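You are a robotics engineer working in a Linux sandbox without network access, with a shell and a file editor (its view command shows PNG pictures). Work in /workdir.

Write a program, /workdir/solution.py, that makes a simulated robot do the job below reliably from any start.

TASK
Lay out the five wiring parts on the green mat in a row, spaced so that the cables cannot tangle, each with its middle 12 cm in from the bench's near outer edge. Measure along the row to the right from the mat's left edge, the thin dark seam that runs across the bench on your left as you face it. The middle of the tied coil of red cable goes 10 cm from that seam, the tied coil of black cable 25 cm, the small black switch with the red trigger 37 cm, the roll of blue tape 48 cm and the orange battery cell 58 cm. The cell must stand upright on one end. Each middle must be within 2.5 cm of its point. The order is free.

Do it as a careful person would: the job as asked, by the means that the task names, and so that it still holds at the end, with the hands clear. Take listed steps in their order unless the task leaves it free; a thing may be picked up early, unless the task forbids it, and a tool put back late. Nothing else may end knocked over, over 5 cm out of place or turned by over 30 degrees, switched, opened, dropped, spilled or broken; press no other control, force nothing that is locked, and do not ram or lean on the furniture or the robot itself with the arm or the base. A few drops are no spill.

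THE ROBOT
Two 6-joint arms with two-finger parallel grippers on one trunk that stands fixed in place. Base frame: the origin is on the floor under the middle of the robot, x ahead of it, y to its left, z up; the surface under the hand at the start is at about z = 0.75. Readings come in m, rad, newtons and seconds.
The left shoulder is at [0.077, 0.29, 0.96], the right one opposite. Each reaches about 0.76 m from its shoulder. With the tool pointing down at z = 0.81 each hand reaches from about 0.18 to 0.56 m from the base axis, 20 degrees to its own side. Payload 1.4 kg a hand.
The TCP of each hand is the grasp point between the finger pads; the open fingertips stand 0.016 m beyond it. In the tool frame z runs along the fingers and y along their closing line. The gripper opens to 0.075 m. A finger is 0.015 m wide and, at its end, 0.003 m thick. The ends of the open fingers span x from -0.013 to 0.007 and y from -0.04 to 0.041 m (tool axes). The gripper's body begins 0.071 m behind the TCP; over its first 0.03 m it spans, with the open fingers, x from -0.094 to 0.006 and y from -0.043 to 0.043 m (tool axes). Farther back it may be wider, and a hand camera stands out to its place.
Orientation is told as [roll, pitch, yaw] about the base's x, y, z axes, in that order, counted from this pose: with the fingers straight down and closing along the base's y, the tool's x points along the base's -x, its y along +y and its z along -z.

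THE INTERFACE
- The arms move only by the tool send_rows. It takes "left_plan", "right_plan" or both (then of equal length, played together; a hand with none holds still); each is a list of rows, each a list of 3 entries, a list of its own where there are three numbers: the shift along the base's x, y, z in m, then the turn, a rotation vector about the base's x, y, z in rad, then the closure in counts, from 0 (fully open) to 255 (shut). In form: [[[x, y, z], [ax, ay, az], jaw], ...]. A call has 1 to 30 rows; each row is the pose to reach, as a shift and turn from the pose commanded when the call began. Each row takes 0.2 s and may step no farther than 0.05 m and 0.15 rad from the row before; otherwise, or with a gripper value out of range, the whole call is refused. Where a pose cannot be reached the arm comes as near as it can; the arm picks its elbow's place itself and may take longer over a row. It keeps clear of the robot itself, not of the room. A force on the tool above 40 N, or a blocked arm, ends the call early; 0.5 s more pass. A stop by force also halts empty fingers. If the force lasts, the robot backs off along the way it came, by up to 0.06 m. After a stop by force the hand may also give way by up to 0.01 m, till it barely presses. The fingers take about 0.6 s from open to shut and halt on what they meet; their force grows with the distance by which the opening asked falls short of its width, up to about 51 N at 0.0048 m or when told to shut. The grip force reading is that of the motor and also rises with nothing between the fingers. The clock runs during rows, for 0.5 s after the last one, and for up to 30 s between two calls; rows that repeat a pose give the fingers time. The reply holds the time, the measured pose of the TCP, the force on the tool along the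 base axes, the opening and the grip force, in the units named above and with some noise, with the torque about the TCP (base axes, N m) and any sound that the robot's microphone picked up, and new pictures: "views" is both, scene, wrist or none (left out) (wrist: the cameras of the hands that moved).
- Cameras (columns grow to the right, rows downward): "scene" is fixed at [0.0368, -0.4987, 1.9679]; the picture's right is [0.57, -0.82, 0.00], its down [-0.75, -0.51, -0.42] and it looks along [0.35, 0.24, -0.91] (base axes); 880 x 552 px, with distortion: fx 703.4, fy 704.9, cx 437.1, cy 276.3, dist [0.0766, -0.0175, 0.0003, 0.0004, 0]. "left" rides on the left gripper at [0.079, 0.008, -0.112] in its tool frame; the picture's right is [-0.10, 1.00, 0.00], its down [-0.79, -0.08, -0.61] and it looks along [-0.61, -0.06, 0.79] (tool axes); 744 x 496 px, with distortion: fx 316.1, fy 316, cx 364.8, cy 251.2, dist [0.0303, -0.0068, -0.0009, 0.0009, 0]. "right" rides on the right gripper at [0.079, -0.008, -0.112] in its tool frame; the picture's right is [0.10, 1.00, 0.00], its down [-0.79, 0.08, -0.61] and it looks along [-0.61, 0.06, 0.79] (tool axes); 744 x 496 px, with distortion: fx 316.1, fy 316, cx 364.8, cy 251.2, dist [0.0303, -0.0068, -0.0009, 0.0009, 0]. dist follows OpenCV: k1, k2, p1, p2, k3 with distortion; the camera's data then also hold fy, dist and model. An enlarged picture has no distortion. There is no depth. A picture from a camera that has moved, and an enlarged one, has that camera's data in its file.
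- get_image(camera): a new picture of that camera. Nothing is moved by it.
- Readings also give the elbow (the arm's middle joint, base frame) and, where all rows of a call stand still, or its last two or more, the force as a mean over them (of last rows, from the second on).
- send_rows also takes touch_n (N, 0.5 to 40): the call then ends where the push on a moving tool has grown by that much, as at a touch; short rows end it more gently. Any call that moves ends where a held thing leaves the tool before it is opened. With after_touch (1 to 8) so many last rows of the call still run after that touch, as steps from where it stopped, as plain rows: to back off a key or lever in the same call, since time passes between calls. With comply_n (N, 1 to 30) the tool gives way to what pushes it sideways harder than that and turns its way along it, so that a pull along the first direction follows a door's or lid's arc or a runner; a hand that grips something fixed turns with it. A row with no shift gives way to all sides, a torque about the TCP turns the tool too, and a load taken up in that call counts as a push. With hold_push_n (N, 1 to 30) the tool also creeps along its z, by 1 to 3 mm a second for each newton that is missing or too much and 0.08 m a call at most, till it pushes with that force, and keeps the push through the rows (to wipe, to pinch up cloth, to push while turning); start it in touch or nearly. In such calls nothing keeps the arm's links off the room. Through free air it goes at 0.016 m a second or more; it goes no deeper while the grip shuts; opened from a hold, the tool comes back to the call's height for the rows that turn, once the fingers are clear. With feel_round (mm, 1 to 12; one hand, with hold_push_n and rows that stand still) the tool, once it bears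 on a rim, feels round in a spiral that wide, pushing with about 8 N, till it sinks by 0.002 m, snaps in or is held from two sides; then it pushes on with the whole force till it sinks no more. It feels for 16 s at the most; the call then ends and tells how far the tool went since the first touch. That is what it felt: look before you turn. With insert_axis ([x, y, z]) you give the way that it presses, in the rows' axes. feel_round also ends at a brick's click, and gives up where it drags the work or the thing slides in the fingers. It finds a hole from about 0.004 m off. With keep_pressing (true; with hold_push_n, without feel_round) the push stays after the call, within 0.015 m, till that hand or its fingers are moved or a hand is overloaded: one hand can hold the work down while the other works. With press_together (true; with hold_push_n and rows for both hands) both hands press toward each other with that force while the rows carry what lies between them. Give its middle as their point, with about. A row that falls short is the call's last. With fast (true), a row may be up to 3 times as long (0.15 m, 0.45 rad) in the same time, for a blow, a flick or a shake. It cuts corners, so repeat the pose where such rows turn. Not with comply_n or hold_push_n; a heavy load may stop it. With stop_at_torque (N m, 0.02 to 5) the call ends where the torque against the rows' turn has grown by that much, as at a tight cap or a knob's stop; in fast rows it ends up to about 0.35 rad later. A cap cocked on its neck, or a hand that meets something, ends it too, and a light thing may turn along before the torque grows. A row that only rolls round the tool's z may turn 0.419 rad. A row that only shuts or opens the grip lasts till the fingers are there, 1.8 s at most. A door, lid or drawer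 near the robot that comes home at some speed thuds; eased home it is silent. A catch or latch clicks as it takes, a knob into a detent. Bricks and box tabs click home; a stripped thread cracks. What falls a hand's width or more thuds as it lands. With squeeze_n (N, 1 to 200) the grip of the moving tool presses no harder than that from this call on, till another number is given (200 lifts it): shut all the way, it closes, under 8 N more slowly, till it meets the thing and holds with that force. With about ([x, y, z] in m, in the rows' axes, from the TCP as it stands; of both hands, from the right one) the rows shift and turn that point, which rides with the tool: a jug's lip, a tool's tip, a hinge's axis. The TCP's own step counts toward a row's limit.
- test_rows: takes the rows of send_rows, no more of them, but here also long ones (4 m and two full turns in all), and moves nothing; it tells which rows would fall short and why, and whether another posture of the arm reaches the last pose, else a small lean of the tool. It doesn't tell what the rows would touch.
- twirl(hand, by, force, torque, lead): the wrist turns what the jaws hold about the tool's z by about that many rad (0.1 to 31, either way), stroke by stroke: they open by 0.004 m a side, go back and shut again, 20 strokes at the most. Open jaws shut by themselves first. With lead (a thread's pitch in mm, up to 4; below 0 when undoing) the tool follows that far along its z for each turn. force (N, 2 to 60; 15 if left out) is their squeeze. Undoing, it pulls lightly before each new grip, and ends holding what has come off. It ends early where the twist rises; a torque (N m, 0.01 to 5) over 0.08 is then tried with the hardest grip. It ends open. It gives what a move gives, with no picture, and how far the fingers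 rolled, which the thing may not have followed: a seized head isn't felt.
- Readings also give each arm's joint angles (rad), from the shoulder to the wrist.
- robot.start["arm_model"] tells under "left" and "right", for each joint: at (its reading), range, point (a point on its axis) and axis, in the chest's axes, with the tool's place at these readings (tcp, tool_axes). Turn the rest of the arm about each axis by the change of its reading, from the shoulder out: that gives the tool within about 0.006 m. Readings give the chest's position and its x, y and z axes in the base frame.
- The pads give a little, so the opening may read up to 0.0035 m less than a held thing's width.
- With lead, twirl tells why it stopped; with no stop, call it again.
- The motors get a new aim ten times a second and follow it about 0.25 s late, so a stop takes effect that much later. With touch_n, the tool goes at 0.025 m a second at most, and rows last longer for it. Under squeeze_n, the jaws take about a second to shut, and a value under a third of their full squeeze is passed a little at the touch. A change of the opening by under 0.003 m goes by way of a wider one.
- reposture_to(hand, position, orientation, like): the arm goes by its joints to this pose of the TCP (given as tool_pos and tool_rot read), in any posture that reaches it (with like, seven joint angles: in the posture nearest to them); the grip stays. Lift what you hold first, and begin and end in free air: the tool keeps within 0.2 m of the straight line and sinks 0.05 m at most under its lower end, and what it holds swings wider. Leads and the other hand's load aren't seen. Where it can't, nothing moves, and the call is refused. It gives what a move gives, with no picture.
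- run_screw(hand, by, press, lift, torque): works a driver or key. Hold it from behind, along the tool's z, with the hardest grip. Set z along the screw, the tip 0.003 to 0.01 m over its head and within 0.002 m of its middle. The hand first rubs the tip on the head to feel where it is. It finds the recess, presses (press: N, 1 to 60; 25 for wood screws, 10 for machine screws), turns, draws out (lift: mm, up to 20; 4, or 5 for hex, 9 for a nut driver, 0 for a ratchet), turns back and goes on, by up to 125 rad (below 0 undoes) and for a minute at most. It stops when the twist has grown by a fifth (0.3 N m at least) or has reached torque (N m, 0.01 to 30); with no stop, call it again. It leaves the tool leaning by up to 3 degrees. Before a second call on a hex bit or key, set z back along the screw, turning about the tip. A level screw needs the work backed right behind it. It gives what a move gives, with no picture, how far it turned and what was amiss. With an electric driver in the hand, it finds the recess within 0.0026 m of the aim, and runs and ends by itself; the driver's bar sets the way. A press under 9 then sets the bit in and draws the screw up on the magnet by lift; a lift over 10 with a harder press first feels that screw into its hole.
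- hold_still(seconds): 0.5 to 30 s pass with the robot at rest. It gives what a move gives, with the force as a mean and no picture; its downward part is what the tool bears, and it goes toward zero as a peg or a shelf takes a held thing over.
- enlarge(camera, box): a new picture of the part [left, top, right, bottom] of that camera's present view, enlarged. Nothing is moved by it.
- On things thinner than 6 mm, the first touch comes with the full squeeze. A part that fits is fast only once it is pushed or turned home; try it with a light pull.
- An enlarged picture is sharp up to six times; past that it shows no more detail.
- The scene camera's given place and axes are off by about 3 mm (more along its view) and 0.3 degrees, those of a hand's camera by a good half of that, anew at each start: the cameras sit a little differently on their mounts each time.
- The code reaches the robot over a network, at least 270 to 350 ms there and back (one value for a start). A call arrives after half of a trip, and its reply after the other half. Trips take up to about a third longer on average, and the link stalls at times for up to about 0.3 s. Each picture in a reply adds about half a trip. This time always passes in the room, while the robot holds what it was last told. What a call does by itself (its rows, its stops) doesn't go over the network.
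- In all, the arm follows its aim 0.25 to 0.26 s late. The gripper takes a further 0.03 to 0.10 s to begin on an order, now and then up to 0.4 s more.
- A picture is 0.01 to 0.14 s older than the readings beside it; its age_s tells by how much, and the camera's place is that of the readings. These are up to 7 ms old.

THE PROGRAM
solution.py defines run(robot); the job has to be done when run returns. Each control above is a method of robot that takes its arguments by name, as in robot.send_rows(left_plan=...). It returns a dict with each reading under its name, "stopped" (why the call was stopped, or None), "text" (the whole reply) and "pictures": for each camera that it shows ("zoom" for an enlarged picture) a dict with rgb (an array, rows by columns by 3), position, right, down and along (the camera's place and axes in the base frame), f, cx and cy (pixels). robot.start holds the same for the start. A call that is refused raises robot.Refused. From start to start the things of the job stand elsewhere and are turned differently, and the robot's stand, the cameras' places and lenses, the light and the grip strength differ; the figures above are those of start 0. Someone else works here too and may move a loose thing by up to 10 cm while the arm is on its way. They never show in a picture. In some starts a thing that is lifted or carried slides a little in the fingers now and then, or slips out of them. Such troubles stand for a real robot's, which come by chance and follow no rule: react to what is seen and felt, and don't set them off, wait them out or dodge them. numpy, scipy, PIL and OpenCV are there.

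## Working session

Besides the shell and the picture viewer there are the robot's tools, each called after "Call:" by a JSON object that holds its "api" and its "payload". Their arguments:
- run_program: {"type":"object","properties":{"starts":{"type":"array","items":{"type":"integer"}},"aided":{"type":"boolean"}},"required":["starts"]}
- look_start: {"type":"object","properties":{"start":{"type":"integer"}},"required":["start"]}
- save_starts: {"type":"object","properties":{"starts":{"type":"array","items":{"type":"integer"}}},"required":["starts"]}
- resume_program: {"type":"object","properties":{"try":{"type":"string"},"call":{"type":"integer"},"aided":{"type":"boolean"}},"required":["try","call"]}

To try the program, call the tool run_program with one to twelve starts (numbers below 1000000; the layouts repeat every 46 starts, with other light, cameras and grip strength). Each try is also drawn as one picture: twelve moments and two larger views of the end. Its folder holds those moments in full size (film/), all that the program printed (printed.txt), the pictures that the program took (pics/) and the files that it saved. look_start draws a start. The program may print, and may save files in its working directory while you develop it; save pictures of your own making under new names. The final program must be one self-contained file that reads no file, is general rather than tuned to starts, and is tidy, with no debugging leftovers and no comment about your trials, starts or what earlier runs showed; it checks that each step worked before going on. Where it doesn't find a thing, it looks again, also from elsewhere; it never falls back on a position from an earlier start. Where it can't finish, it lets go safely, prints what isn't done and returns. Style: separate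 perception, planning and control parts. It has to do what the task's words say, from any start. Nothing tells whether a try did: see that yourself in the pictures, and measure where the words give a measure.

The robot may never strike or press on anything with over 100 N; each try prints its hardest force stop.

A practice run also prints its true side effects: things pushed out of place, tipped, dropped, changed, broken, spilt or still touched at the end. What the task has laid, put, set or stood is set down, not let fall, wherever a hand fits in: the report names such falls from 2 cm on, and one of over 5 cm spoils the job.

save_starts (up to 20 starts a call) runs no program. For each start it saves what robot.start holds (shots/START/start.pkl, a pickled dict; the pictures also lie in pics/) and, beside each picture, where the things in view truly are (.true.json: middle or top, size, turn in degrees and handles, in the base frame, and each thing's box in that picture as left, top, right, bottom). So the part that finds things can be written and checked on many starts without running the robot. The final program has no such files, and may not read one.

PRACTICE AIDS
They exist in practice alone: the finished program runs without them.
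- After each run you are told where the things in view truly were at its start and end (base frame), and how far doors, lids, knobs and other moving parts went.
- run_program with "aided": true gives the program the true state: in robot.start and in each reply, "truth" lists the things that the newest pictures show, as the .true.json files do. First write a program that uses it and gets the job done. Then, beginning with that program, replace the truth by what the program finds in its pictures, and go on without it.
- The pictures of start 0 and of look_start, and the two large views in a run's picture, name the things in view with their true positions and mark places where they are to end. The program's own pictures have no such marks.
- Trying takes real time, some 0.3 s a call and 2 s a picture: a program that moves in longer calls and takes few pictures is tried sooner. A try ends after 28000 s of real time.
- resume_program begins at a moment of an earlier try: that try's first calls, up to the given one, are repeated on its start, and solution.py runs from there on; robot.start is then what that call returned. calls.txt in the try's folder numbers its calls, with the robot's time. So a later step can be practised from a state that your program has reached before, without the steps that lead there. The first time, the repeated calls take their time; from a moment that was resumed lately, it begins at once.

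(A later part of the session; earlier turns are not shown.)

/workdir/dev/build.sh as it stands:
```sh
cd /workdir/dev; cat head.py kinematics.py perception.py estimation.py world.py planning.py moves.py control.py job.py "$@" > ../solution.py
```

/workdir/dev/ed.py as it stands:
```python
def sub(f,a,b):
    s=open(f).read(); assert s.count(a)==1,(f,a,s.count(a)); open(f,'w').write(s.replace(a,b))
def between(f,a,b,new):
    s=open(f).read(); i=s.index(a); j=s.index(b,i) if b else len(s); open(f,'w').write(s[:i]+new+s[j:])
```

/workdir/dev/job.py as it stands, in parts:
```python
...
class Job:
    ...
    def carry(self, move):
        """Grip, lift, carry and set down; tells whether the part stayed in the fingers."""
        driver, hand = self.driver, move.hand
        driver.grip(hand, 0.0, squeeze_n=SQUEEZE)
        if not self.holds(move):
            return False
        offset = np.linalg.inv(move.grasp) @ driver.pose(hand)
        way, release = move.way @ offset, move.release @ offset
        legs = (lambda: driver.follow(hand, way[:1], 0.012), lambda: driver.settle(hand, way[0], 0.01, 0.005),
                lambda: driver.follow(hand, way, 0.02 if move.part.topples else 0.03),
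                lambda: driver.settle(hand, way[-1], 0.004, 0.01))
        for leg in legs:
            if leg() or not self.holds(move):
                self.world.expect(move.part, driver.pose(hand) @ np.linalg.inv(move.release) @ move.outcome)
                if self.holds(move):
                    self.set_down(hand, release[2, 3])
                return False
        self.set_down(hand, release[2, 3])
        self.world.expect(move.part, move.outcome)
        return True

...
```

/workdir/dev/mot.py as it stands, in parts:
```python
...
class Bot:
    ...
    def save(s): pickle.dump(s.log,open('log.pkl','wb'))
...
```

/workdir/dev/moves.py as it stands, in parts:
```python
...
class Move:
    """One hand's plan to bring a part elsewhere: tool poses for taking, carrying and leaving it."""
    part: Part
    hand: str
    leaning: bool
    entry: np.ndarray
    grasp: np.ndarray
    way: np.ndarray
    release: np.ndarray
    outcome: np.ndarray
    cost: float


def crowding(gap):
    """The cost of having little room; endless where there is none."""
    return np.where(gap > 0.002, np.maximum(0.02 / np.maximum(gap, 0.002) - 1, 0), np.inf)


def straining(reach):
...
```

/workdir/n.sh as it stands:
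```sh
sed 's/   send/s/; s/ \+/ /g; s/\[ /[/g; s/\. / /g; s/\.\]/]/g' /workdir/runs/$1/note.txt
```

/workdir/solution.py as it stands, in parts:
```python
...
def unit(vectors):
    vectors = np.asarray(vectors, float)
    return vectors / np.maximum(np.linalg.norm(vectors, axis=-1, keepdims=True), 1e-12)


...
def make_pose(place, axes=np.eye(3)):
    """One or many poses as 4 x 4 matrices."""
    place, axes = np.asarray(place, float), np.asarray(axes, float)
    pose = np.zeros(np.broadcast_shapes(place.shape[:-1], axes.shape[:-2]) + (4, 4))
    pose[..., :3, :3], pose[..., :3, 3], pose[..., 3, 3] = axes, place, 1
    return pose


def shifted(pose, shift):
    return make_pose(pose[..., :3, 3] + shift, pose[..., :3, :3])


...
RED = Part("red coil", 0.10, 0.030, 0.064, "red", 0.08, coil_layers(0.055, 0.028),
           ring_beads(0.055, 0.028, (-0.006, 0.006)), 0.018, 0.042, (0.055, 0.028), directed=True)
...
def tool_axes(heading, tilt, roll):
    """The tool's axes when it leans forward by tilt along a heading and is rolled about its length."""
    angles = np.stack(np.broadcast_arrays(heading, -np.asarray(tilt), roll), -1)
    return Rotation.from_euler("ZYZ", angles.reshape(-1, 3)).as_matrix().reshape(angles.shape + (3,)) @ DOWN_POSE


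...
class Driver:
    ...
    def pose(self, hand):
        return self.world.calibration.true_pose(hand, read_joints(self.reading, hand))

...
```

```bash
cd /workdir; sh n.sh 019_start7 | awk '/CHOSE black/{f=1} f' | head -50; echo; sh n.sh 020_start16 | awk '/CHOSE (black|tape)/{f=1} f' | head -70; ls runs/019_start7/pics runs/020_start16/pics
```

```text
CHOSE black coil left LEAN cost 3.8 tilt 43 lean -42 lift 25 grasp [0.703 0.057 0.774] to [0.421 0.062] 0.1s
s r 17 d [-223 -452 172] err [5.5 -0.6 5.7] deg 1.1 at [0.205 -0.501 1.006] F [2.3, -1.2, 1.4] w 0.0724 0.1 
s l 22 d [507 -444 -163] err [-2.4 -1.1 6.9] deg 0.9 at [0.704 0.056 0.843] F [-14.1, 5.8, -0.2] w 0.0748 0.0 
 look left bla[741 46]e[-5 1] #28
APPROACHED black coil left LEAN cost 3.9 tilt 43 lean -42 lift 25 grasp [0.705 0.048 0.774] to [0.421 0.063]
s l 4 d [4 -9 -25] err [2.8 3.5 1.7] deg 0.5 at [0.71 0.052 0.82 ] F [-13.5, 5.1, 1.7] w 0.0604 0.0 
s l 1 d [-3 -4 -0] err [0.6 -1.5 -0.2] deg 0.2 at [0.709 0.047 0.82 ] F [10.1, -3.9, -1.2] w 0.0604 0.1 
s l 6 d [-1 1 -35] err [0.5 -1 4.8] deg 0.3 at [0.707 0.046 0.789] F [0.6, -1.4, 2.2] w 0.0604 0.1 touch_n 
s l 1 d [0 2 -3] err [-1.2 -1.3 -2.2] deg 0.2 at [0.707 0.048 0.784] F [-3.5, 1.7, 3.0] w 0.0604 0.1 touch_n 
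s l 4 d [17 1 2] err [-1.2 -1.6 -0.9] deg 0.4 at [0.723 0.046 0.786] F [-8.6, 2.3, 0.9] w 0.0604 0.1 
s l 3 d [-10 2 -10] err [3.1 -1.3 -4.1] deg 0.5 at [0.716 0.047 0.771] F [-5.2, 2.0, 0.4] w 0.0314 0.8 
s l 7 d [0 0 0] err [2.8 -0.3 0.8] deg 0.7 at [0.718 0.047 0.771] F [4.8, -1.1, 1.9] w 0.0284 4.9 hold_push_n insert_axis 
DESCEND True [13.4 -1.1 -2.3]
s l 2 d [0 0 0] err [2 -0.7 3.2] deg 0.8 at [0.72 0.046 0.774] F [0.6, -0.1, 3.9] w 0.0236 26.5 squeeze_n 
s l 4 d [-0 0 25] err [-4.4 0.4 -21.3] deg 0.9 at [0.716 0.047 0.779] F [4.1, -1.1, -1.2] w 0.02 25.3 
s l 3 d [4 -1 20] err [-8.2 2.4 -18.6] deg 2.9 at [0.712 0.049 0.781] F [6.8, -1.2, -3.3] w 0.0192 27.7 
s l 3 d [8 -3 18] err [-4.3 4 -9.8] deg 2.4 at [0.715 0.049 0.789] F [-4.5, 1.4, -3.6] w 0.0192 27.7 
s l 1 d [5 -3 10] err [0.4 0.3 -1 ] deg 0.4 at [0.721 0.047 0.798] F [-3.3, 1.9, -2.2] w 0.0192 27.6 
s l 12 d [-320 22 -4] err [2.5 2.6 15.9] deg 1.3 at [0.405 0.072 0.815] F [5.2, -1.6, -5.5] w 0.0192 27.4 
s l 3 d [-3 -2 -16] err [0.2 0.3 4.4] deg 0.5 at [0.402 0.07 0.803] F [-0.9, 1.4, 1.3] w 0.0192 27.8 
s l 5 d [-0 0 -29] err [2.1 -1.1 6.2] deg 1.1 at [0.404 0.068 0.78 ] F [-3.7, 2.4, 4.9] w 0.0192 27.3 touch_n 
s l 7 d [0 0 0] err [1.3 -1 -0.4] deg 0.6 at [0.405 0.067 0.78 ] F [-3.4, 1.7, 5.2] w 0.0192 28.3 hold_push_n insert_axis 
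CARRY True
s l 2 d [0 0 0] err [0.3 0.3 0.3] deg 0.1 at [0.405 0.067 0.781] F [-0.8, 0.8, -0.6] w 0.04 0.0 
s l 4 d [0 -0 33] err [1.4 -0.9 -6.3] deg 0.3 at [0.406 0.066 0.807] F [0.0, 0.2, -2.6] w 0.04 0.1 
s l 4 d [-26 0 34] err [3.5 -2.4 3.5] deg 1.0 at [0.384 0.064 0.845] F [2.5, -0.7, -1.6] w 0.075 0.2 
 look left bla[442 53]e[-4 0] swi[429 -50]e[3 0] #31
PERFORMED black coil miss 0.023
CHOSE black coil left cost 1.3 tilt 10 lean 0 lift 25 grasp [0.418 0.062 0.772] to [0.421 0.063] 0.2s
s l 25 d [34 -3 -15] err [-2.2 2.6 2.9] deg 1.1 at [0.416 0.064 0.835] F [-5.6, 4.1, -0.8] w 0.075 0.1 
 look left bla[445 52]e[-1 -1] tap[419 -169]e[1 0] #32
s l 3 d [55 -13 -3] err [-0.3 -4.1 0.5] deg 1.0 at [0.47 0.048 0.832] F [-8.4, 4.7, 0.8] w 0.075 0.0 
 look left bla[445 53]e[-1 0] swi[429 -51]e[3 -1] tap[419 -169]e[1 0] #33
APPROACHED black coil left cost 1.3 tilt 10 lean 0 lift 25 grasp [0.471 0.051 0.772] to [0.421 0.064]
s l 4 d [1 3 -27] err [0.5 -0.3 2.5] deg 0.5 at [0.471 0.05 0.807] F [-2.9, 1.3, 1.6] w 0.04 0.0 
s l 6 d [-0 0 -36] err [1.4 -0.2 2.1] deg 0.5 at [0.472 0.051 0.773] F [-0.1, -0.4, 1.6] w 0.04 0.1 touch_n 
DESCEND True [1.4 0 1.8]
s l 2 d [0 0 0] err [0.2 0.2 -3.5] deg 0.2 at [0.473 0.051 0.77 ] F [-0.3, -0.2, 2.9] w 0.0184 24.2 squeeze_n 
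s l 4 d [-0 0 25] err [-8.5 5.6 -19.5] deg 2.3 at [0.464 0.057 0.775] F [0.0, 0.3, -3.3] w 0.0184 24.4 
s l 3 d [9 -6 20] err [1.4 -0.2 3.1] deg 0.1 at [0.475 0.051 0.798] F [-4.8, 1.6, -3.4] w 0.0184 24.7 
s l 6 d [-32 -4 -4] err [5.5 -0.2 2.5] deg 1.2 at [0.448 0.046 0.798] F [5.1, -2.7, -1.2] w 0.0182 24.4 
s l 1 d [-6 1 -0] err [-1 -2 0.6] deg 0.5 at [0.442 0.045 0.798] F [4.9, -2.9, -2.0] w 0.0182 25.0 
s l 5 d [0 -0 -28] err [1.5 -1.9 12.2] deg 1.3 at [0.443 0.045 0.782] F [0.0, 0.4, 1.4] w 0.0182 24.0 touch_n 
s l 7 d [0 0 0] err [0 0.3 -10.8] deg 0.1 at [0.443 0.044 0.771] F [-1.9, 1.1, 2.8] w 0.0182 25.0 hold_push_n insert_axis 
CARRY True
s l 2 d [0 0 0] err [0.2 0.4 0.4] deg 0.1 at [0.443 0.045 0.771] F [0.3, 0.2, 0.1] w 0.0402 0.1 
s l 5 d [-0 0 60] err [-4 4 -17] deg 1.4 at [0.439 0.048 0.815] F [-0.2, 0.4, -3.1] w 0.0402 0.1 
s l 3 d [4 -4 17] err [0.5 -0.1 -0.2] deg 0.3 at [0.443 0.045 0.831] F [2.6, -2.0, -1.4] w 0.0402 0.0 
s l 1 d [-0 -0 -0] err [0.3 0.4 0 ] deg 0.3 at [0.443 0.045 0.831] F [0.6, -1.1, -2.1] w 0.075 0.0 
 look left bla[421 58]e[-2 -1] #36

CHOSE black coil left LEAN cost 4.1 tilt 46 lean -46 lift 25 grasp [0.721 0.13 0.773] to [0.47 0.117] 0.1s
s l 18 d [246 130 10] err [0.2 -5.6 13.2] deg 0.9 at [0.722 0.124 0.858] F [-14.6, 3.2, 0.6] w 0.0745 0.0 
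 look left bla[757 128]e[-1 2] #29
APPROACHED black coil left LEAN cost 4.0 tilt 46 lean -46 lift 25 grasp [0.72 0.128 0.773] to [0.47 0.116]
s l 5 d [-1 5 -40] err [1.6 0.2 2.3] deg 0.5 at [0.723 0.128 0.82 ] F [-7.5, 1.9, 2.5] w 0.0596 0.1 
s l 6 d [-2 -0 -35] err [0.4 0.4 -0.5] deg 0.5 at [0.722 0.129 0.785] F [2.9, -1.1, 1.3] w 0.0596 0.0 touch_n 
s l 3 d [15 -1 1] err [-0.8 -1.2 -0.9] deg 0.2 at [0.736 0.126 0.784] F [7.3, -2.1, 0.1] w 0.0596 0.1 
s l 3 d [-8 2 -9] err [4.6 0.3 0.4] deg 1.1 at [0.732 0.127 0.777] F [0.6, -0.4, 2.1] w 0.0347 0.1 
s l 7 d [0 0 0] err [0.7 1 -2.7] deg 0.5 at [0.733 0.129 0.774] F [-11.8, 3.1, 5.2] w 0.0328 0.1 hold_push_n insert_axis 
DESCEND True [13 1.6 1 ]
s l 2 d [0 0 0] err [1.7 -0.5 1.8] deg 0.5 at [0.735 0.129 0.776] F [-3.6, 0.8, 5.2] w 0.0297 25.0 squeeze_n 
s l 4 d [-0 0 25] err [-2.6 -0.6 -18.1] deg 0.7 at [0.732 0.128 0.782] F [-8.6, 1.8, 2.2] w 0.0224 24.2 
s l 3 d [3 1 19] err [-4.7 0.3 -15.2] deg 1.4 at [0.73 0.129 0.785] F [10.3, -2.4, -4.8] w 0.0207 25.0 
s l 3 d [5 -0 16] err [-8.1 1.6 -14.9] deg 2.7 at [0.727 0.131 0.787] F [4.1, -1.5, -3.8] w 0.0199 24.6 
s l 3 d [8 -2 14] err [-2.3 2.2 -2.1] deg 0.9 at [0.732 0.13 0.799] F [9.5, -2.6, -2.9] w 0.0199 25.2 
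s l 11 d [-281 -1 -2] err [4.8 4.2 12.4] deg 1.7 at [0.456 0.133 0.814] F [4.5, -1.5, -5.4] w 0.0199 25.0 
s l 1 d [-5 -5 -13] err [3.4 -0.6 11.7] deg 1.2 at [0.455 0.127 0.813] F [-1.2, 1.5, 4.1] w 0.0199 24.3 
s l 1 d [-4 1 -12] err [-1.1 -0.1 -1 ] deg 0.4 at [0.45 0.127 0.8 ] F [-1.0, 1.2, 0.8] w 0.0199 24.4 
s l 4 d [-0 0 -24] err [3.3 -3 9.4] deg 1.9 at [0.453 0.125 0.786] F [-3.5, 2.5, 7.2] w 0.0199 24.9 touch_n 
s l 7 d [0 0 0] err [0.3 0 -0.1] deg 0.3 at [0.454 0.125 0.786] F [-3.8, 2.3, 5.8] w 0.0199 24.6 hold_push_n insert_axis 
CARRY True
s l 2 d [0 0 0] err [-0.1 -0.2 -1.9] deg 0.4 at [0.454 0.125 0.784] F [-1.6, 1.6, 3.4] w 0.04 0.0 
s l 5 d [0 -0 60] err [-3 0.4 -12 ] deg 1.1 at [0.451 0.124 0.832] F [0.8, -0.1, -4.0] w 0.04 0.0 
s l 1 d [3 0 12] err [0.7 -0.6 2 ] deg 0.1 at [0.455 0.125 0.846] F [2.1, -0.8, -2.7] w 0.04 0.1 
s l 1 d [-1 -0 -2] err [0.3 -0.3 1.7] deg 0.1 at [0.454 0.124 0.845] F [0.5, 0.3, -1.1] w 0.075 0.0 
 look left bla[491 100]e[-4 1] #32
PERFORMED black coil miss 0.026
CHOSE black coil left cost 1.2 tilt 10 lean 0 lift 25 grasp [0.469 0.113 0.772] to [0.47 0.116] 0.1s
s l 10 d [13 -9 -8] err [3.7 -0 9.6] deg 1.8 at [0.473 0.113 0.842] F [-0.4, 1.1, 2.8] w 0.075 0.1 
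 look left bla[492 101]e[-3 2] #33
APPROACHED black coil left cost 1.2 tilt 10 lean 0 lift 25 grasp [0.469 0.112 0.772] to [0.47 0.116]
s l 5 d [-4 -1 -37] err [-0.4 -0.4 -0.3] deg 0.9 at [0.468 0.111 0.803] F [4.4, -0.5, 1.9] w 0.04 0.0 
s l 6 d [1 1 -32] err [0.7 -0.4 -0.9] deg 0.3 at [0.469 0.111 0.771] F [-1.5, 1.5, 0.7] w 0.04 0.1 touch_n 
DESCEND True [0.7 -0.6 -0.1]
s l 2 d [0 0 0] err [1.5 -1.1 -0.8] deg 0.6 at [0.471 0.111 0.77 ] F [0.7, 0.4, 1.2] w 0.019 25.5 squeeze_n 
s l 4 d [0 -0 25] err [-12.3 4.7 -17.6] deg 3.2 at [0.459 0.115 0.777] F [-0.2, -0.1, -4.2] w 0.0188 24.9 
s l 3 d [12 -5 17] err [0.9 -0.7 0.3] deg 0.4 at [0.472 0.11 0.796] F [-5.4, 2.8, -3.1] w 0.0188 25.1 
s l 3 d [-20 20 -1] err [3 0.1 4.5] deg 0.8 at [0.455 0.13 0.799] F [7.2, -4.5, -3.0] w 0.0188 25.3 
s l 5 d [-0 0 -29] err [3.8 -1.9 11.5] deg 1.6 at [0.458 0.128 0.782] F [-0.1, -0.6, 0.9] w 0.0188 25.2 touch_n 
s l 7 d [0 0 0] err [0.3 -0.3 -11.9] deg 0.1 at [0.459 0.129 0.77 ] F [-1.8, 1.2, 3.7] w 0.0188 24.9 hold_push_n insert_axis 
CARRY True
s l 2 d [0 0 0] err [-0.1 -0.3 0.3] deg 0.1 at [0.46 0.127 0.771] F [-0.6, -0.1, 0.1] w 0.0398 0.1 
s l 5 d [0 -0 60] err [-2.6 1.8 -16.8] deg 1.1 at [0.457 0.13 0.814] F [0.5, -1.1, -3.4] w 0.0398 0.0 
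s l 3 d [3 -2 17] err [0.1 -0.2 -0.5] deg 0.5 at [0.459 0.127 0.83 ] F [-0.4, -1.0, -3.0] w 0.0398 0.0 
s l 1 d [0 0 1] err [1.3 -1.2 3.4] deg 0.7 at [0.461 0.126 0.835] F [3.6, -1.9, -0.5] w 0.075 0.1 
 look left bla[478 114]e[-2 2] #36
PERFORMED black coil miss 0.008
s l 8 d [-5 143 106] err [0.4 0 -2.8] deg 1.0 at [0.457 0.271 0.937] F [-2.9, -0.2, -2.2] w 0.075 0.1 
 look left red[478 269]e[1 5] bla[479 115]e[-1 3] swi[476 -7]e[3 2] #37
s l 11 d [-259 224 63] err [3.3 2.8 6.4] deg 1.2 at [0.203 0.502 1.007] F [4.4, 3.7, 2.7] w 0.075 0.1 
s r 15 d [256 384 -64] err [-3.7 -1.2 6.8] deg 0.5 at [0.451 -0.123 0.942] F [-5.2, -2.6, -1.6] w 0.075 0.2 
 look right red[478 269]e[1 5] bla[479 114]e[-1 2] swi[475 -6]e[2 3] tap[474 -112]e[0 -1] cel[468 -216]e[2 -5] #38
s r 14 d [-253 -383 56] err [3 -0.6 -4.9] deg 0.5 at [0.204 -0.5 0.995] F [1.3, -0.1, -0.4] w 0.075 0.0 
 look scene red[478 270]e[1 6] bla[478 116]e[-2 4] swi[475 -5]e[2 4] tap[474 -110]e[0 1] cel[467 -212]e[1 -1] #39
EST bench [0.35 0.367 0.001] [0.35 0.365] True
 red coil [0.478 0.27 0.765] 93 False | true [0.477 0.264 0.765] 93.0 0
 black coil [0.478 0.116 0.765] 44 False | true [0.48 0.112 0.765] 46.0 0
 switch [0.475 -0.005 0.759] -209 False | true [0.473 -0.009 0.759] 149.0 0
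 tape [0.474 -0.11 0.76 ] 0 False | true [0.474 -0.111 0.76 ] -145.0 0
 cell [0.467 -0.212 0.782] 0 False | true [0.466 -0.211 0.782] 97.0 0
runs/019_start7/pics:
127_left.json
127_left.png
131_right.json
131_right.png
133_right.json
133_right.png
135_right.json
135_right.png
141_right.json
141_right.png
149_right.json
149_right.png
153_right.json
153_right.png
157_left.json
157_left.png
167_left.json
167_left.png
178_left.json
178_left.png
181_left.json
181_left.png
183_left.json
183_left.png
185_left.json
185_left.png
190_left.json
190_left.png
199_left.json
199_left.png
203_left.json
203_left.png
205_left.json
205_left.png
209_right.json
209_right.png
211_scene.json
211_scene.png

runs/020_start16/pics:
130_right.json
130_right.png
134_left.json
134_left.png
139_left.json
139_left.png
146_left.json
146_left.png
151_left.json
151_left.png
153_left.json
153_left.png
161_left.json
161_left.png
173_left.json
173_left.png
178_left.json
178_left.png
180_left.json
180_left.png
184_left.json
184_left.png
192_left.json
192_left.png
196_left.json
196_left.png
198_left.json
198_left.png
202_right.json
202_right.png
204_scene.json
204_scene.png
```

```bash
cd /workdir; cat dev/sheet.py; python3 - <<'E'
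from PIL import Image
fs=['019_start7/pics/167_left','019_start7/pics/178_left','019_start7/pics/181_left','020_start16/pics/161_left','020_start16/pics/173_left','020_start16/pics/178_left']
W=Image.new('RGB',(1500,666))
for i,f in enumerate(fs):
    W.paste(Image.open(f'runs/{f}.png').convert('RGB').resize((500,333)),((i%3)*500,(i//3)*333))
W.save('dev/s1.png')
E
```

```text
import sys,cv2,numpy as np
out=sys.argv[1]; cols=int(sys.argv[2]); w=int(sys.argv[3]); fs=sys.argv[4:]
ims=[]
for f in fs:
    im=cv2.imread(f); h=int(w*0.66); s=min(w/im.shape[1],h/im.shape[0])
    im=cv2.resize(im,None,fx=s,fy=s,interpolation=cv2.INTER_AREA)
    c=np.zeros((h,w,3),np.uint8); c[:im.shape[0],:im.shape[1]]=im[:h,:w]
    cv2.putText(c,f[-34:],(3,12),0,0.4,(0,255,255),1); ims.append(c)
while len(ims)%cols: ims.append(np.zeros_like(ims[0]))
cv2.imwrite(out,np.vstack([np.hstack(ims[i:i+cols]) for i in range(0,len(ims),cols)]))
```

View /workdir/runs/020_start16/film.png

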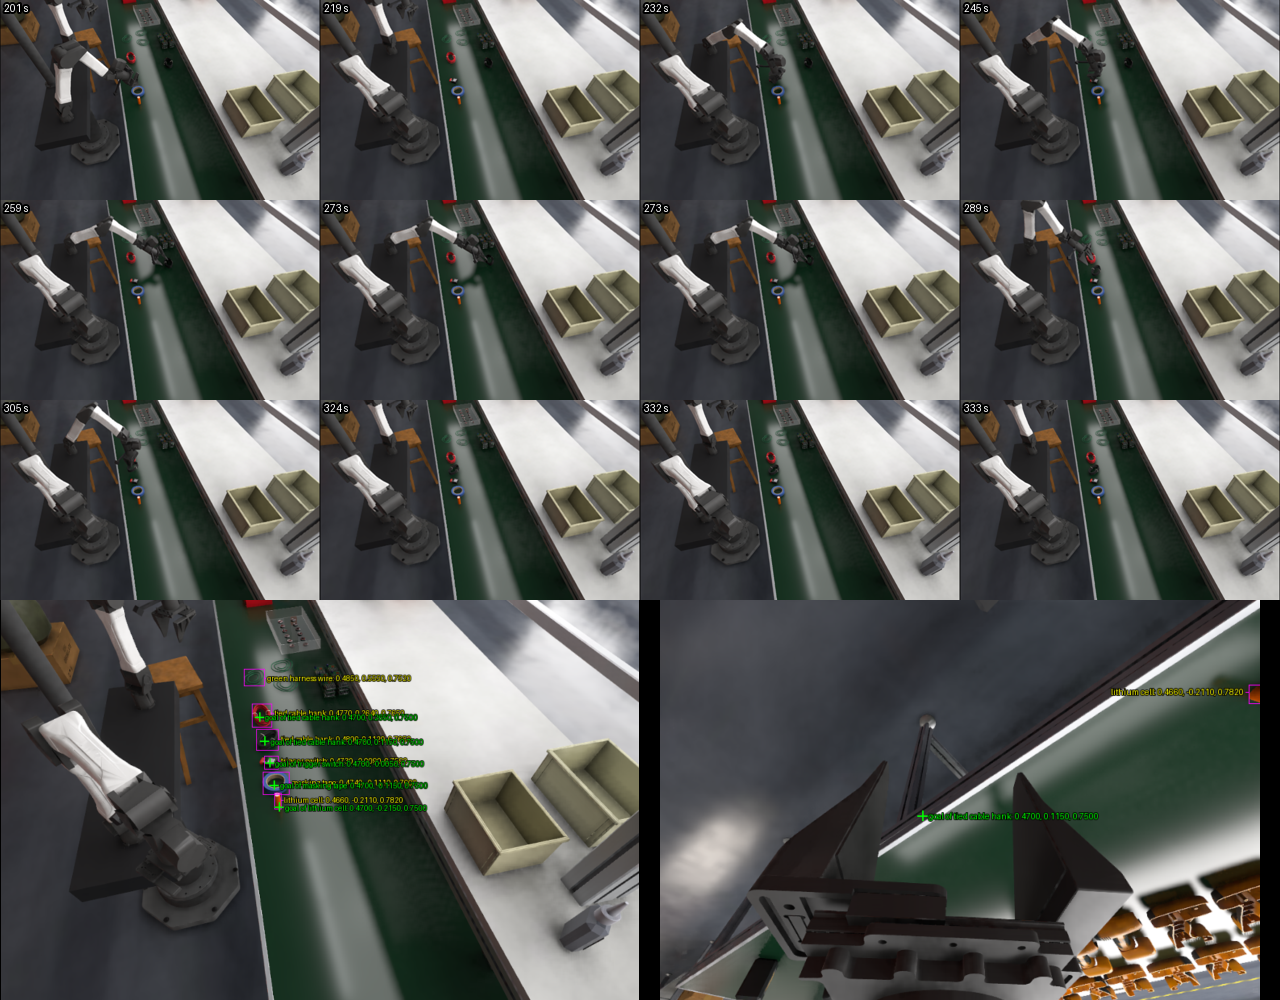

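View /workdir/dev/s1.png

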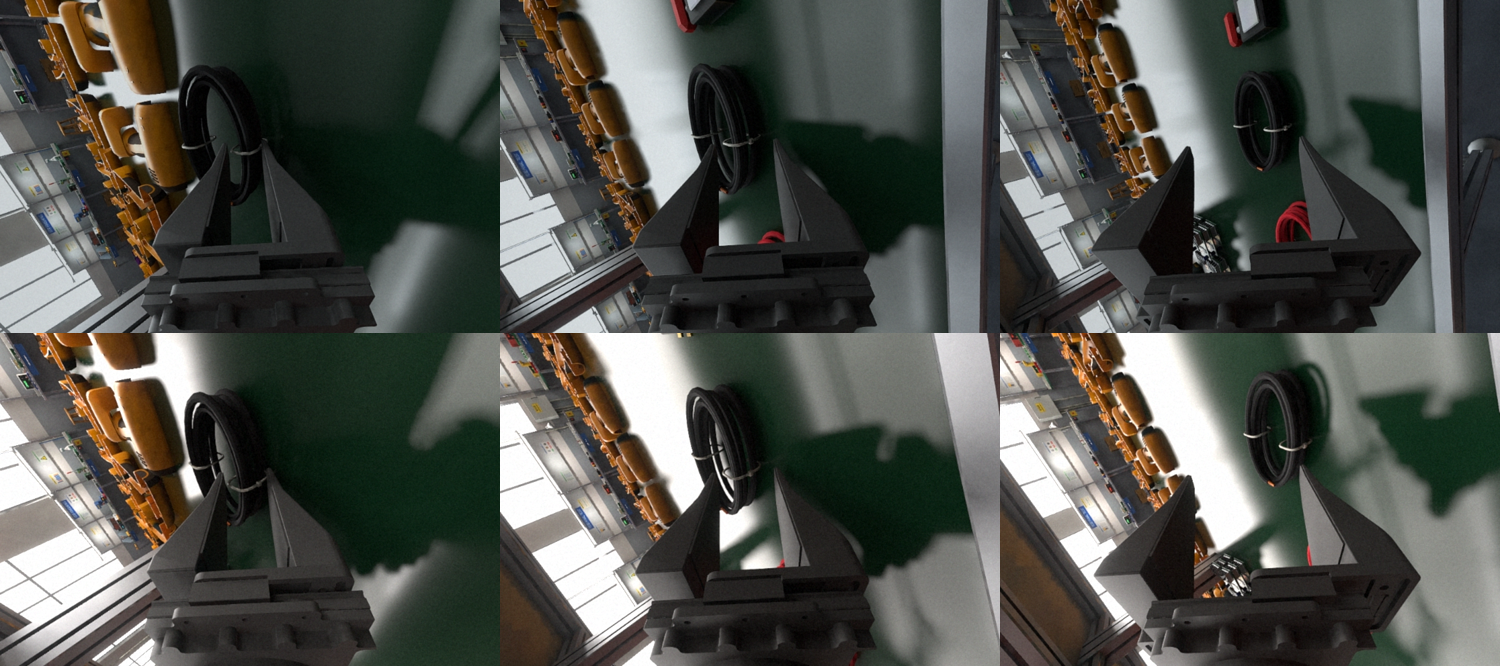

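```bash
cd /workdir/dev; python3 - <<'E'
from ed import sub
sub('job.py','''        offset = np.linalg.inv(move.grasp) @ driver.pose(hand)
''','''        offset = move.offset(driver.pose(hand))
''')
sub('moves.py','''    cost: float

''','''    cost: float

    def offset(self, pose):
        """How a hand that has gripped at a pose is off the planned grasp. Closing fingers bring the part to their middle."""
        closing = unit(self.grasp[:3, 1] * [1, 1, 0])
        return np.linalg.inv(self.grasp) @ shifted(pose, closing * (closing @ (self.grasp - pose)[:3, 3]))

''')
E
sh build.sh dbg.py; python3 -c "
exec(open('../solution.py').read())
m=Move(RED,'left',True,None,make_pose([0.7,0,0.77],tool_axes(1.57,0,0)),None,None,None,0)
print(m.offset(shifted(m.grasp,[0.01,0.002,0.003])).round(4))"
```

```text
[[ 1.    -0.     0.    -0.002]
 [-0.     1.     0.     0.   ]
 [ 0.     0.     1.    -0.003]
 [ 0.     0.     0.     1.   ]]
```

Call:
{"api": "run_program", "payload": {"starts": [0,1,2,3,5,6,8,9,12,13,14,15], "aided": true}}

```text
start 0: the program ran to its end; ended at 308 s after 124 calls; force stops 0; side effects: none; picture: runs/021_start0/film.png
truly, at the start (base frame, m): trigger switch middle [0.387, -0.355, 0.759], turned -66.0 degrees; yellow line second back mat top [0.5, -0.216, 0.75], turned 90.0 degrees; lithium cell middle [0.282, 0.027, 0.782], turned 178.0 degrees; tied cable hank middle [0.409, 0.165, 0.765], turned 90.0 degrees; tied cable hank middle [0.579, -0.013, 0.765], turned 90.0 degrees; masking tape middle [0.462, -0.143, 0.76], turned 94.0 degrees; switch trigger middle [0.403, -0.384, 0.759], slid to -0.0 (shut 0.0, open 0.007); controller board middle [0.64, 0.213, 0.795], turned 95.0 degrees; controller board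 middle [0.64, 0.213, 0.777], turned 92.0 degrees; controller board middle [0.64, 0.213, 0.759], turned 88.0 degrees; controller board middle [0.64, 0.297, 0.777], turned 87.0 degrees
truly, at the end (base frame, m): trigger switch middle [0.371, -0.001, 0.759], turned -61.0 degrees; yellow line second back mat top [0.5, -0.216, 0.75], turned 90.0 degrees; lithium cell middle [0.375, -0.209, 0.782], turned 179.0 degrees; tied cable hank middle [0.371, 0.258, 0.765], turned 87.0 degrees; tied cable hank middle [0.376, 0.113, 0.765], turned 97.0 degrees; masking tape middle [0.373, -0.111, 0.76], turned 90.0 degrees; green harness wire middle [0.385, 0.554, 0.752]; green harness wire middle [0.511, 0.465, 0.752]; green harness wire middle [0.526, 0.619, 0.752]
truly, parts that move: switch trigger slides from 0 (shut) to 7 (open) mm: -0 at the start, -0 to -0 on the way, -0 at the end
All five parts are at their points.

start 1: the program ran to its end; ended at 329 s after 143 calls; force stops 0; side effects: none; picture: runs/021_start1/film.png
truly, at the start (base frame, m): trigger switch middle [0.384, -0.369, 0.759], turned 48.0 degrees; yellow line second back mat top [0.55, -0.266, 0.75], turned 90.0 degrees; lithium cell middle [0.356, 0.125, 0.782], turned 65.0 degrees; tied cable hank middle [0.512, 0.234, 0.765], turned 90.0 degrees; tied cable hank middle [0.726, 0.107, 0.765], turned 90.0 degrees; masking tape middle [0.697, -0.181, 0.76], turned -56.0 degrees; switch trigger middle [0.404, -0.342, 0.759], slid to -0.0 (shut 0.0, open 0.007)
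truly, at the end (base frame, m): trigger switch middle [0.422, -0.057, 0.759], turned 30.0 degrees; yellow line second back mat top [0.55, -0.266, 0.75], turned 90.0 degrees; lithium cell middle [0.421, -0.264, 0.782], turned 66.0 degrees; tied cable hank middle [0.424, 0.21, 0.765], turned 89.0 degrees; tied cable hank middle [0.422, 0.062, 0.765], turned 48.0 degrees; masking tape middle [0.426, -0.164, 0.76], turned -54.0 degrees; green harness wire middle [0.435, 0.504, 0.752]
truly, parts that move: switch trigger slides from 0 (shut) to 7 (open) mm: -0 at the start, -0 to -0 on the way, -0 at the end
All five parts are at their points.

start 2: the program ran to its end; ended at 312 s after 120 calls; force stops 0; side effects: none; picture: runs/021_start2/film.png
truly, at the start (base frame, m): trigger switch middle [0.357, -0.274, 0.759], turned 33.0 degrees; yellow line second back mat top [0.55, -0.316, 0.75], turned 90.0 degrees; lithium cell middle [0.31, -0.173, 0.783], turned 9.0 degrees; tied cable hank middle [0.492, 0.055, 0.765], turned 90.0 degrees; tied cable hank middle [0.62, -0.059, 0.765], turned 90.0 degrees; masking tape middle [0.578, -0.281, 0.76], turned 57.0 degrees; switch trigger middle [0.383, -0.254, 0.759], slid to -0.0 (shut 0.0, open 0.007)
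truly, at the end (base frame, m): trigger switch middle [0.422, -0.106, 0.759], turned 13.0 degrees; yellow line second back mat top [0.55, -0.316, 0.75], turned 90.0 degrees; lithium cell middle [0.425, -0.314, 0.782], turned 9.0 degrees; tied cable hank middle [0.424, 0.159, 0.765], turned 89.0 degrees; tied cable hank middle [0.428, 0.011, 0.765], turned 117.0 degrees; masking tape middle [0.423, -0.213, 0.76], turned 77.0 degrees; green harness wire middle [0.435, 0.454, 0.752]; green harness wire middle [0.576, 0.519, 0.752]
truly, parts that move: switch trigger slides from 0 (shut) to 7 (open) mm: -0 at the start, -0 to -0 on the way, -0 at the end
All five parts are at their points.

start 3: the program ran to its end; ended at 326 s after 124 calls; force stops 0; side effects: none; picture: runs/021_start3/film.png
truly, at the start (base frame, m): trigger switch middle [0.316, -0.299, 0.759], turned -172.0 degrees; yellow line second back mat top [0.5, -0.116, 0.75], turned 90.0 degrees; lithium cell middle [0.286, 0.074, 0.782], turned 174.0 degrees; tied cable hank middle [0.536, 0.102, 0.765], turned 90.0 degrees; tied cable hank middle [0.697, 0.1, 0.765], turned 90.0 degrees; masking tape middle [0.642, -0.146, 0.76], turned -14.0 degrees; switch trigger middle [0.284, -0.307, 0.759], slid to -0.0 (shut 0.0, open 0.007); controller board middle [0.64, 0.289, 0.795], turned 95.0 degrees; controller board middle [0.64, 0.289, 0.777], turned 92.0 degrees; controller board middle [0.64, 0.289, 0.759], turned 88.0 degrees
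truly, at the end (base frame, m): trigger switch middle [0.372, 0.095, 0.759], turned 134.0 degrees; yellow line second back mat top [0.5, -0.116, 0.75], turned 90.0 degrees; lithium cell middle [0.374, -0.113, 0.782], turned 174.0 degrees; tied cable hank middle [0.369, 0.364, 0.765], turned 99.0 degrees; tied cable hank middle [0.373, 0.211, 0.765], turned 73.0 degrees; masking tape middle [0.372, -0.012, 0.76], turned -38.0 degrees; green harness wire middle [0.385, 0.654, 0.752]; green harness wire middle [0.511, 0.565, 0.752]
truly, parts that move: switch trigger slides from 0 (shut) to 7 (open) mm: -0 at the start, -0 to -0 on the way, -0 at the end
All five parts are at their points.

start 5: the program ran to its end; ended at 268 s after 123 calls; force stops 0; side effects: none; picture: runs/021_start5/film.png
truly, at the start (base frame, m): trigger switch middle [0.327, -0.377, 0.759], turned -51.0 degrees; yellow line second back mat top [0.5, -0.266, 0.75], turned 90.0 degrees; lithium cell middle [0.349, 0.117, 0.782], turned 20.0 degrees; tied cable hank middle [0.515, 0.288, 0.765], turned 90.0 degrees; tied cable hank middle [0.688, 0.126, 0.765], turned 90.0 degrees; masking tape middle [0.583, -0.179, 0.76], turned -107.0 degrees; switch trigger middle [0.35, -0.401, 0.759], slid to -0.0 (shut 0.0, open 0.007); controller board middle [0.64, 0.281, 0.795], turned 95.0 degrees; controller board middle [0.64, 0.281, 0.777], turned 92.0 degrees; controller board middle [0.64, 0.281, 0.759], turned 88.0 degrees; green harness wire middle [0.511, 0.415, 0.752]
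truly, at the end (base frame, m): trigger switch middle [0.374, -0.057, 0.759], turned -61.0 degrees; yellow line second back mat top [0.5, -0.266, 0.75], turned 90.0 degrees; lithium cell middle [0.372, -0.267, 0.782], turned 21.0 degrees; tied cable hank middle [0.373, 0.215, 0.765], turned 138.0 degrees; tied cable hank middle [0.375, 0.064, 0.765], turned 68.0 degrees; masking tape middle [0.373, -0.17, 0.76], turned -109.0 degrees; green harness wire middle [0.385, 0.504, 0.752]; green harness wire middle [0.511, 0.415, 0.752]; green harness wire middle [0.526, 0.569, 0.752]
truly, parts that move: switch trigger slides from 0 (shut) to 7 (open) mm: -0 at the start, -0 to -0 on the way, -0 at the end
All five parts are at their points.

start 6: the program ran to its end; ended at 254 s after 119 calls; force stops 0; side effects: none; picture: runs/021_start6/film.png
truly, at the start (base frame, m): trigger switch middle [0.378, -0.242, 0.759], turned -55.0 degrees; yellow line second back mat top [0.5, -0.316, 0.75], turned 90.0 degrees; lithium cell middle [0.267, -0.204, 0.783], turned -49.0 degrees; tied cable hank middle [0.466, 0.195, 0.765], turned 90.0 degrees; tied cable hank middle [0.6, 0.065, 0.765], turned 90.0 degrees; masking tape middle [0.507, -0.24, 0.76], turned -141.0 degrees; switch trigger middle [0.399, -0.267, 0.759], slid to -0.0 (shut 0.0, open 0.007); controller board middle [0.64, 0.216, 0.795], turned 95.0 degrees
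truly, at the end (base frame, m): trigger switch middle [0.372, -0.108, 0.759], turned -30.0 degrees; yellow line second back mat top [0.5, -0.316, 0.75], turned 90.0 degrees; lithium cell middle [0.377, -0.314, 0.782], turned -49.0 degrees; tied cable hank middle [0.368, 0.156, 0.765], turned 89.0 degrees; tied cable hank middle [0.378, 0.013, 0.765], turned 118.0 degrees; masking tape middle [0.38, -0.218, 0.76], turned -146.0 degrees; green harness wire middle [0.385, 0.454, 0.752]; green harness wire middle [0.526, 0.519, 0.752]; green harness wire middle [0.511, 0.365, 0.752]
truly, parts that move: switch trigger slides from 0 (shut) to 7 (open) mm: -0 at the start, -0 to -0 on the way, -0 at the end
All five parts are at their points.

start 8: the program ran to its end; ended at 332 s after 135 calls; force stops 1, the hardest at 40 N; side effects: none; picture: runs/021_start8/film.png
truly, at the start (base frame, m): trigger switch middle [0.453, -0.246, 0.759], turned 108.0 degrees; yellow line second back mat top [0.55, -0.266, 0.75], turned 90.0 degrees; lithium cell middle [0.426, 0.055, 0.782], turned 46.0 degrees; tied cable hank middle [0.58, 0.258, 0.765], turned 90.0 degrees; tied cable hank middle [0.665, 0.073, 0.765], turned 90.0 degrees; masking tape middle [0.668, -0.166, 0.76], turned 125.0 degrees; switch trigger middle [0.44, -0.215, 0.759], slid to -0.0 (shut 0.0, open 0.007)
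truly, at the end (base frame, m): trigger switch middle [0.426, -0.053, 0.759], turned 121.0 degrees; yellow line second back mat top [0.55, -0.266, 0.75], turned 90.0 degrees; lithium cell middle [0.426, -0.266, 0.782], turned 30.0 degrees; tied cable hank middle [0.423, 0.214, 0.765], turned 76.0 degrees; tied cable hank middle [0.426, 0.061, 0.765], turned 77.0 degrees; masking tape middle [0.424, -0.163, 0.76], turned 120.0 degrees; green harness wire middle [0.435, 0.504, 0.752]; green harness wire middle [0.561, 0.415, 0.752]
truly, parts that move: switch trigger slides from 0 (shut) to 7 (open) mm: -0 at the start, -0 to -0 on the way, -0 at the end
All five parts are at their points.

start 9: the program ran to its end; ended at 430 s after 186 calls; force stops 0; side effects: none; picture: runs/021_start9/film.png
truly, at the start (base frame, m): trigger switch middle [0.391, -0.405, 0.759], turned 26.0 degrees; yellow line second back mat top [0.55, -0.266, 0.75], turned 90.0 degrees; lithium cell middle [0.48, -0.086, 0.782], turned -105.0 degrees; tied cable hank middle [0.48, 0.178, 0.765], turned 90.0 degrees; tied cable hank middle [0.685, 0.046, 0.765], turned 90.0 degrees; masking tape middle [0.664, -0.213, 0.76], turned 83.0 degrees; switch trigger middle [0.419, -0.388, 0.759], slid to -0.0 (shut 0.0, open 0.007)
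truly, at the end (base frame, m): trigger switch middle [0.421, -0.05, 0.759], turned -16.0 degrees; yellow line second back mat top [0.55, -0.266, 0.75], turned 90.0 degrees; lithium cell middle [0.424, -0.266, 0.782], turned -106.0 degrees; tied cable hank middle [0.427, 0.213, 0.765], turned 78.0 degrees; tied cable hank middle [0.428, 0.064, 0.765], turned 132.0 degrees; masking tape middle [0.419, -0.164, 0.76], turned 75.0 degrees; green harness wire middle [0.435, 0.504, 0.752]
truly, parts that move: switch trigger slides from 0 (shut) to 7 (open) mm: -0 at the start, -0 to -0 on the way, -0 at the end
All five parts are at their points.

start 12: the program did not end by itself; ended at 82 s after 38 calls; force stops 0; side effects: switch is still touched; picture: runs/021_start12/film.png
truly, at the start (base frame, m): trigger switch middle [0.461, -0.293, 0.759], turned -133.0 degrees; yellow line second back mat top [0.55, -0.266, 0.75], turned 90.0 degrees; lithium cell middle [0.407, -0.172, 0.782], turned 64.0 degrees; tied cable hank middle [0.565, 0.089, 0.765], turned 90.0 degrees; tied cable hank middle [0.689, 0.015, 0.765], turned 90.0 degrees; masking tape middle [0.643, -0.174, 0.76], turned 69.0 degrees; switch trigger middle [0.441, -0.319, 0.759], slid to -0.0 (shut 0.0, open 0.007); controller board middle [0.69, 0.137, 0.795], turned 95.0 degrees; controller board middle [0.69, 0.138, 0.777], turned 92.0 degrees; controller board middle [0.69, 0.137, 0.759], turned 88.0 degrees; controller board middle [0.69, 0.222, 0.777], turned 87.0 degrees; controller board middle [0.69, 0.224, 0.759], turned 93.0 degrees; green harness wire middle [0.561, 0.415, 0.752]
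truly, at the end (base frame, m): trigger switch middle [0.421, -0.057, 0.76], turned -150.0 degrees; yellow line second back mat top [0.55, -0.266, 0.75], turned 90.0 degrees; lithium cell middle [0.407, -0.172, 0.782], turned 64.0 degrees; tied cable hank middle [0.565, 0.089, 0.765], turned 90.0 degrees; tied cable hank middle [0.689, 0.015, 0.765], turned 90.0 degrees; masking tape middle [0.643, -0.174, 0.76], turned 69.0 degrees; switch trigger middle [0.394, -0.076, 0.759], slid to -0.0 (shut 0.0, open 0.007); controller board middle [0.69, 0.137, 0.759], turned 88.0 degrees; controller board middle [0.69, 0.138, 0.777], turned 92.0 degrees; controller board middle [0.69, 0.137, 0.795], turned 95.0 degrees; green harness wire middle [0.435, 0.505, 0.752]; controller board middle [0.75, 0.138, 0.794], turned 88.0 degrees; controller board middle [0.75, 0.137, 0.759], turned 93.0 degrees; controller board middle [0.75, 0.14, 0.776], turned 91.0 degrees; controller board middle [0.69, 0.222, 0.777], turned 87.0 degrees; controller board middle [0.69, 0.224, 0.759], turned 93.0 degrees
truly, parts that move: switch trigger slides from 0 (shut) to 7 (open) mm: -0 at the start, -0 to -0 on the way, -0 at the end

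start 13: the program ran to its end; ended at 367 s after 154 calls; force stops 1, the hardest at 40 N; side effects: none; picture: runs/021_start13/film.png
truly, at the start (base frame, m): trigger switch middle [0.298, -0.139, 0.759], turned -145.0 degrees; yellow line second back mat top [0.5, -0.216, 0.75], turned 90.0 degrees; lithium cell middle [0.443, 0.013, 0.782], turned -120.0 degrees; tied cable hank middle [0.413, 0.2, 0.765], turned 90.0 degrees; tied cable hank middle [0.676, 0.106, 0.765], turned 90.0 degrees; masking tape middle [0.512, -0.108, 0.76], turned -174.0 degrees; switch trigger middle [0.273, -0.161, 0.759], slid to -0.0 (shut 0.0, open 0.007); controller board middle [0.64, 0.321, 0.795], turned 95.0 degrees; controller board middle [0.64, 0.321, 0.777], turned 92.0 degrees
truly, at the end (base frame, m): trigger switch middle [0.373, -0.008, 0.759], turned -165.0 degrees; yellow line second back mat top [0.5, -0.216, 0.75], turned 90.0 degrees; lithium cell middle [0.373, -0.21, 0.782], turned -120.0 degrees; tied cable hank middle [0.375, 0.262, 0.765], turned 88.0 degrees; tied cable hank middle [0.374, 0.117, 0.765], turned 83.0 degrees; masking tape middle [0.375, -0.107, 0.76], turned -172.0 degrees; green harness wire middle [0.385, 0.554, 0.752]; green harness wire middle [0.511, 0.465, 0.752]; green harness wire middle [0.526, 0.619, 0.752]
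truly, parts that move: switch trigger slides from 0 (shut) to 7 (open) mm: -0 at the start, -0 to -0 on the way, -0 at the end
All five parts are at their points.

start 14: the program did not end by itself; ended at 47 s after 26 calls; force stops 0; side effects: none; picture: runs/021_start14/film.png
truly, at the start (base frame, m): trigger switch middle [0.354, -0.354, 0.759], turned -78.0 degrees; yellow line second back mat top [0.5, -0.266, 0.75], turned 90.0 degrees; lithium cell middle [0.297, 0.022, 0.782], turned 86.0 degrees; tied cable hank middle [0.55, 0.203, 0.765], turned 90.0 degrees; tied cable hank middle [0.531, 0.041, 0.765], turned 90.0 degrees; masking tape middle [0.553, -0.156, 0.76], turned -168.0 degrees; switch trigger middle [0.364, -0.386, 0.759], slid to -0.0 (shut 0.0, open 0.007); controller board middle [0.64, 0.206, 0.795], turned 95.0 degrees; controller board middle [0.64, 0.206, 0.777], turned 92.0 degrees; controller board middle [0.64, 0.206, 0.759], turned 88.0 degrees; green harness wire middle [0.511, 0.415, 0.752]; controller board middle [0.64, 0.29, 0.777], turned 87.0 degrees; controller board middle [0.64, 0.293, 0.759], turned 93.0 degrees; controller board middle [0.7, 0.207, 0.794], turned 88.0 degrees; controller board middle [0.7, 0.209, 0.776], turned 91.0 degrees; green harness wire middle [0.385, 0.504, 0.752]
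truly, at the end (base frame, m): trigger switch middle [0.354, -0.354, 0.759], turned -78.0 degrees; yellow line second back mat top [0.5, -0.266, 0.75], turned 90.0 degrees; lithium cell middle [0.297, 0.022, 0.782], turned 86.0 degrees; tied cable hank middle [0.55, 0.203, 0.765], turned 90.0 degrees; tied cable hank middle [0.531, 0.041, 0.765], turned 90.0 degrees; masking tape middle [0.553, -0.156, 0.76], turned -168.0 degrees; green harness wire middle [0.385, 0.504, 0.752]; switch trigger middle [0.364, -0.386, 0.759], slid to -0.0 (shut 0.0, open 0.007); green harness wire middle [0.511, 0.415, 0.752]; green harness wire middle [0.526, 0.569, 0.752]
truly, parts that move: switch trigger slides from 0 (shut) to 7 (open) mm: -0 at the start, -0 to -0 on the way, -0 at the end

start 15: the program did not end by itself; ended at 48 s after 26 calls; force stops 0; side effects: none; picture: runs/021_start15/film.png
truly, at the start (base frame, m): trigger switch middle [0.298, -0.276, 0.759], turned 101.0 degrees; yellow line second back mat top [0.5, -0.316, 0.75], turned 90.0 degrees; lithium cell middle [0.431, -0.134, 0.782], turned -143.0 degrees; tied cable hank middle [0.497, 0.172, 0.765], turned 90.0 degrees; tied cable hank middle [0.707, 0.034, 0.765], turned 90.0 degrees; masking tape middle [0.634, -0.155, 0.76], turned 7.0 degrees; switch trigger middle [0.289, -0.244, 0.759], slid to -0.0 (shut 0.0, open 0.007)
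truly, at the end (base frame, m): trigger switch middle [0.298, -0.276, 0.759], turned 101.0 degrees; yellow line second back mat top [0.5, -0.316, 0.75], turned 90.0 degrees; lithium cell middle [0.431, -0.134, 0.782], turned -143.0 degrees; tied cable hank middle [0.497, 0.172, 0.765], turned 90.0 degrees; tied cable hank middle [0.707, 0.034, 0.765], turned 90.0 degrees; masking tape middle [0.634, -0.155, 0.76], turned 7.0 degrees; green harness wire middle [0.385, 0.454, 0.752]; switch trigger middle [0.289, -0.244, 0.759], slid to -0.0 (shut 0.0, open 0.007); green harness wire middle [0.526, 0.519, 0.752]; green harness wire middle [0.511, 0.365, 0.752]
truly, parts that move: switch trigger slides from 0 (shut) to 7 (open) mm: -0 at the start, -0 to -0 on the way, -0 at the end
```

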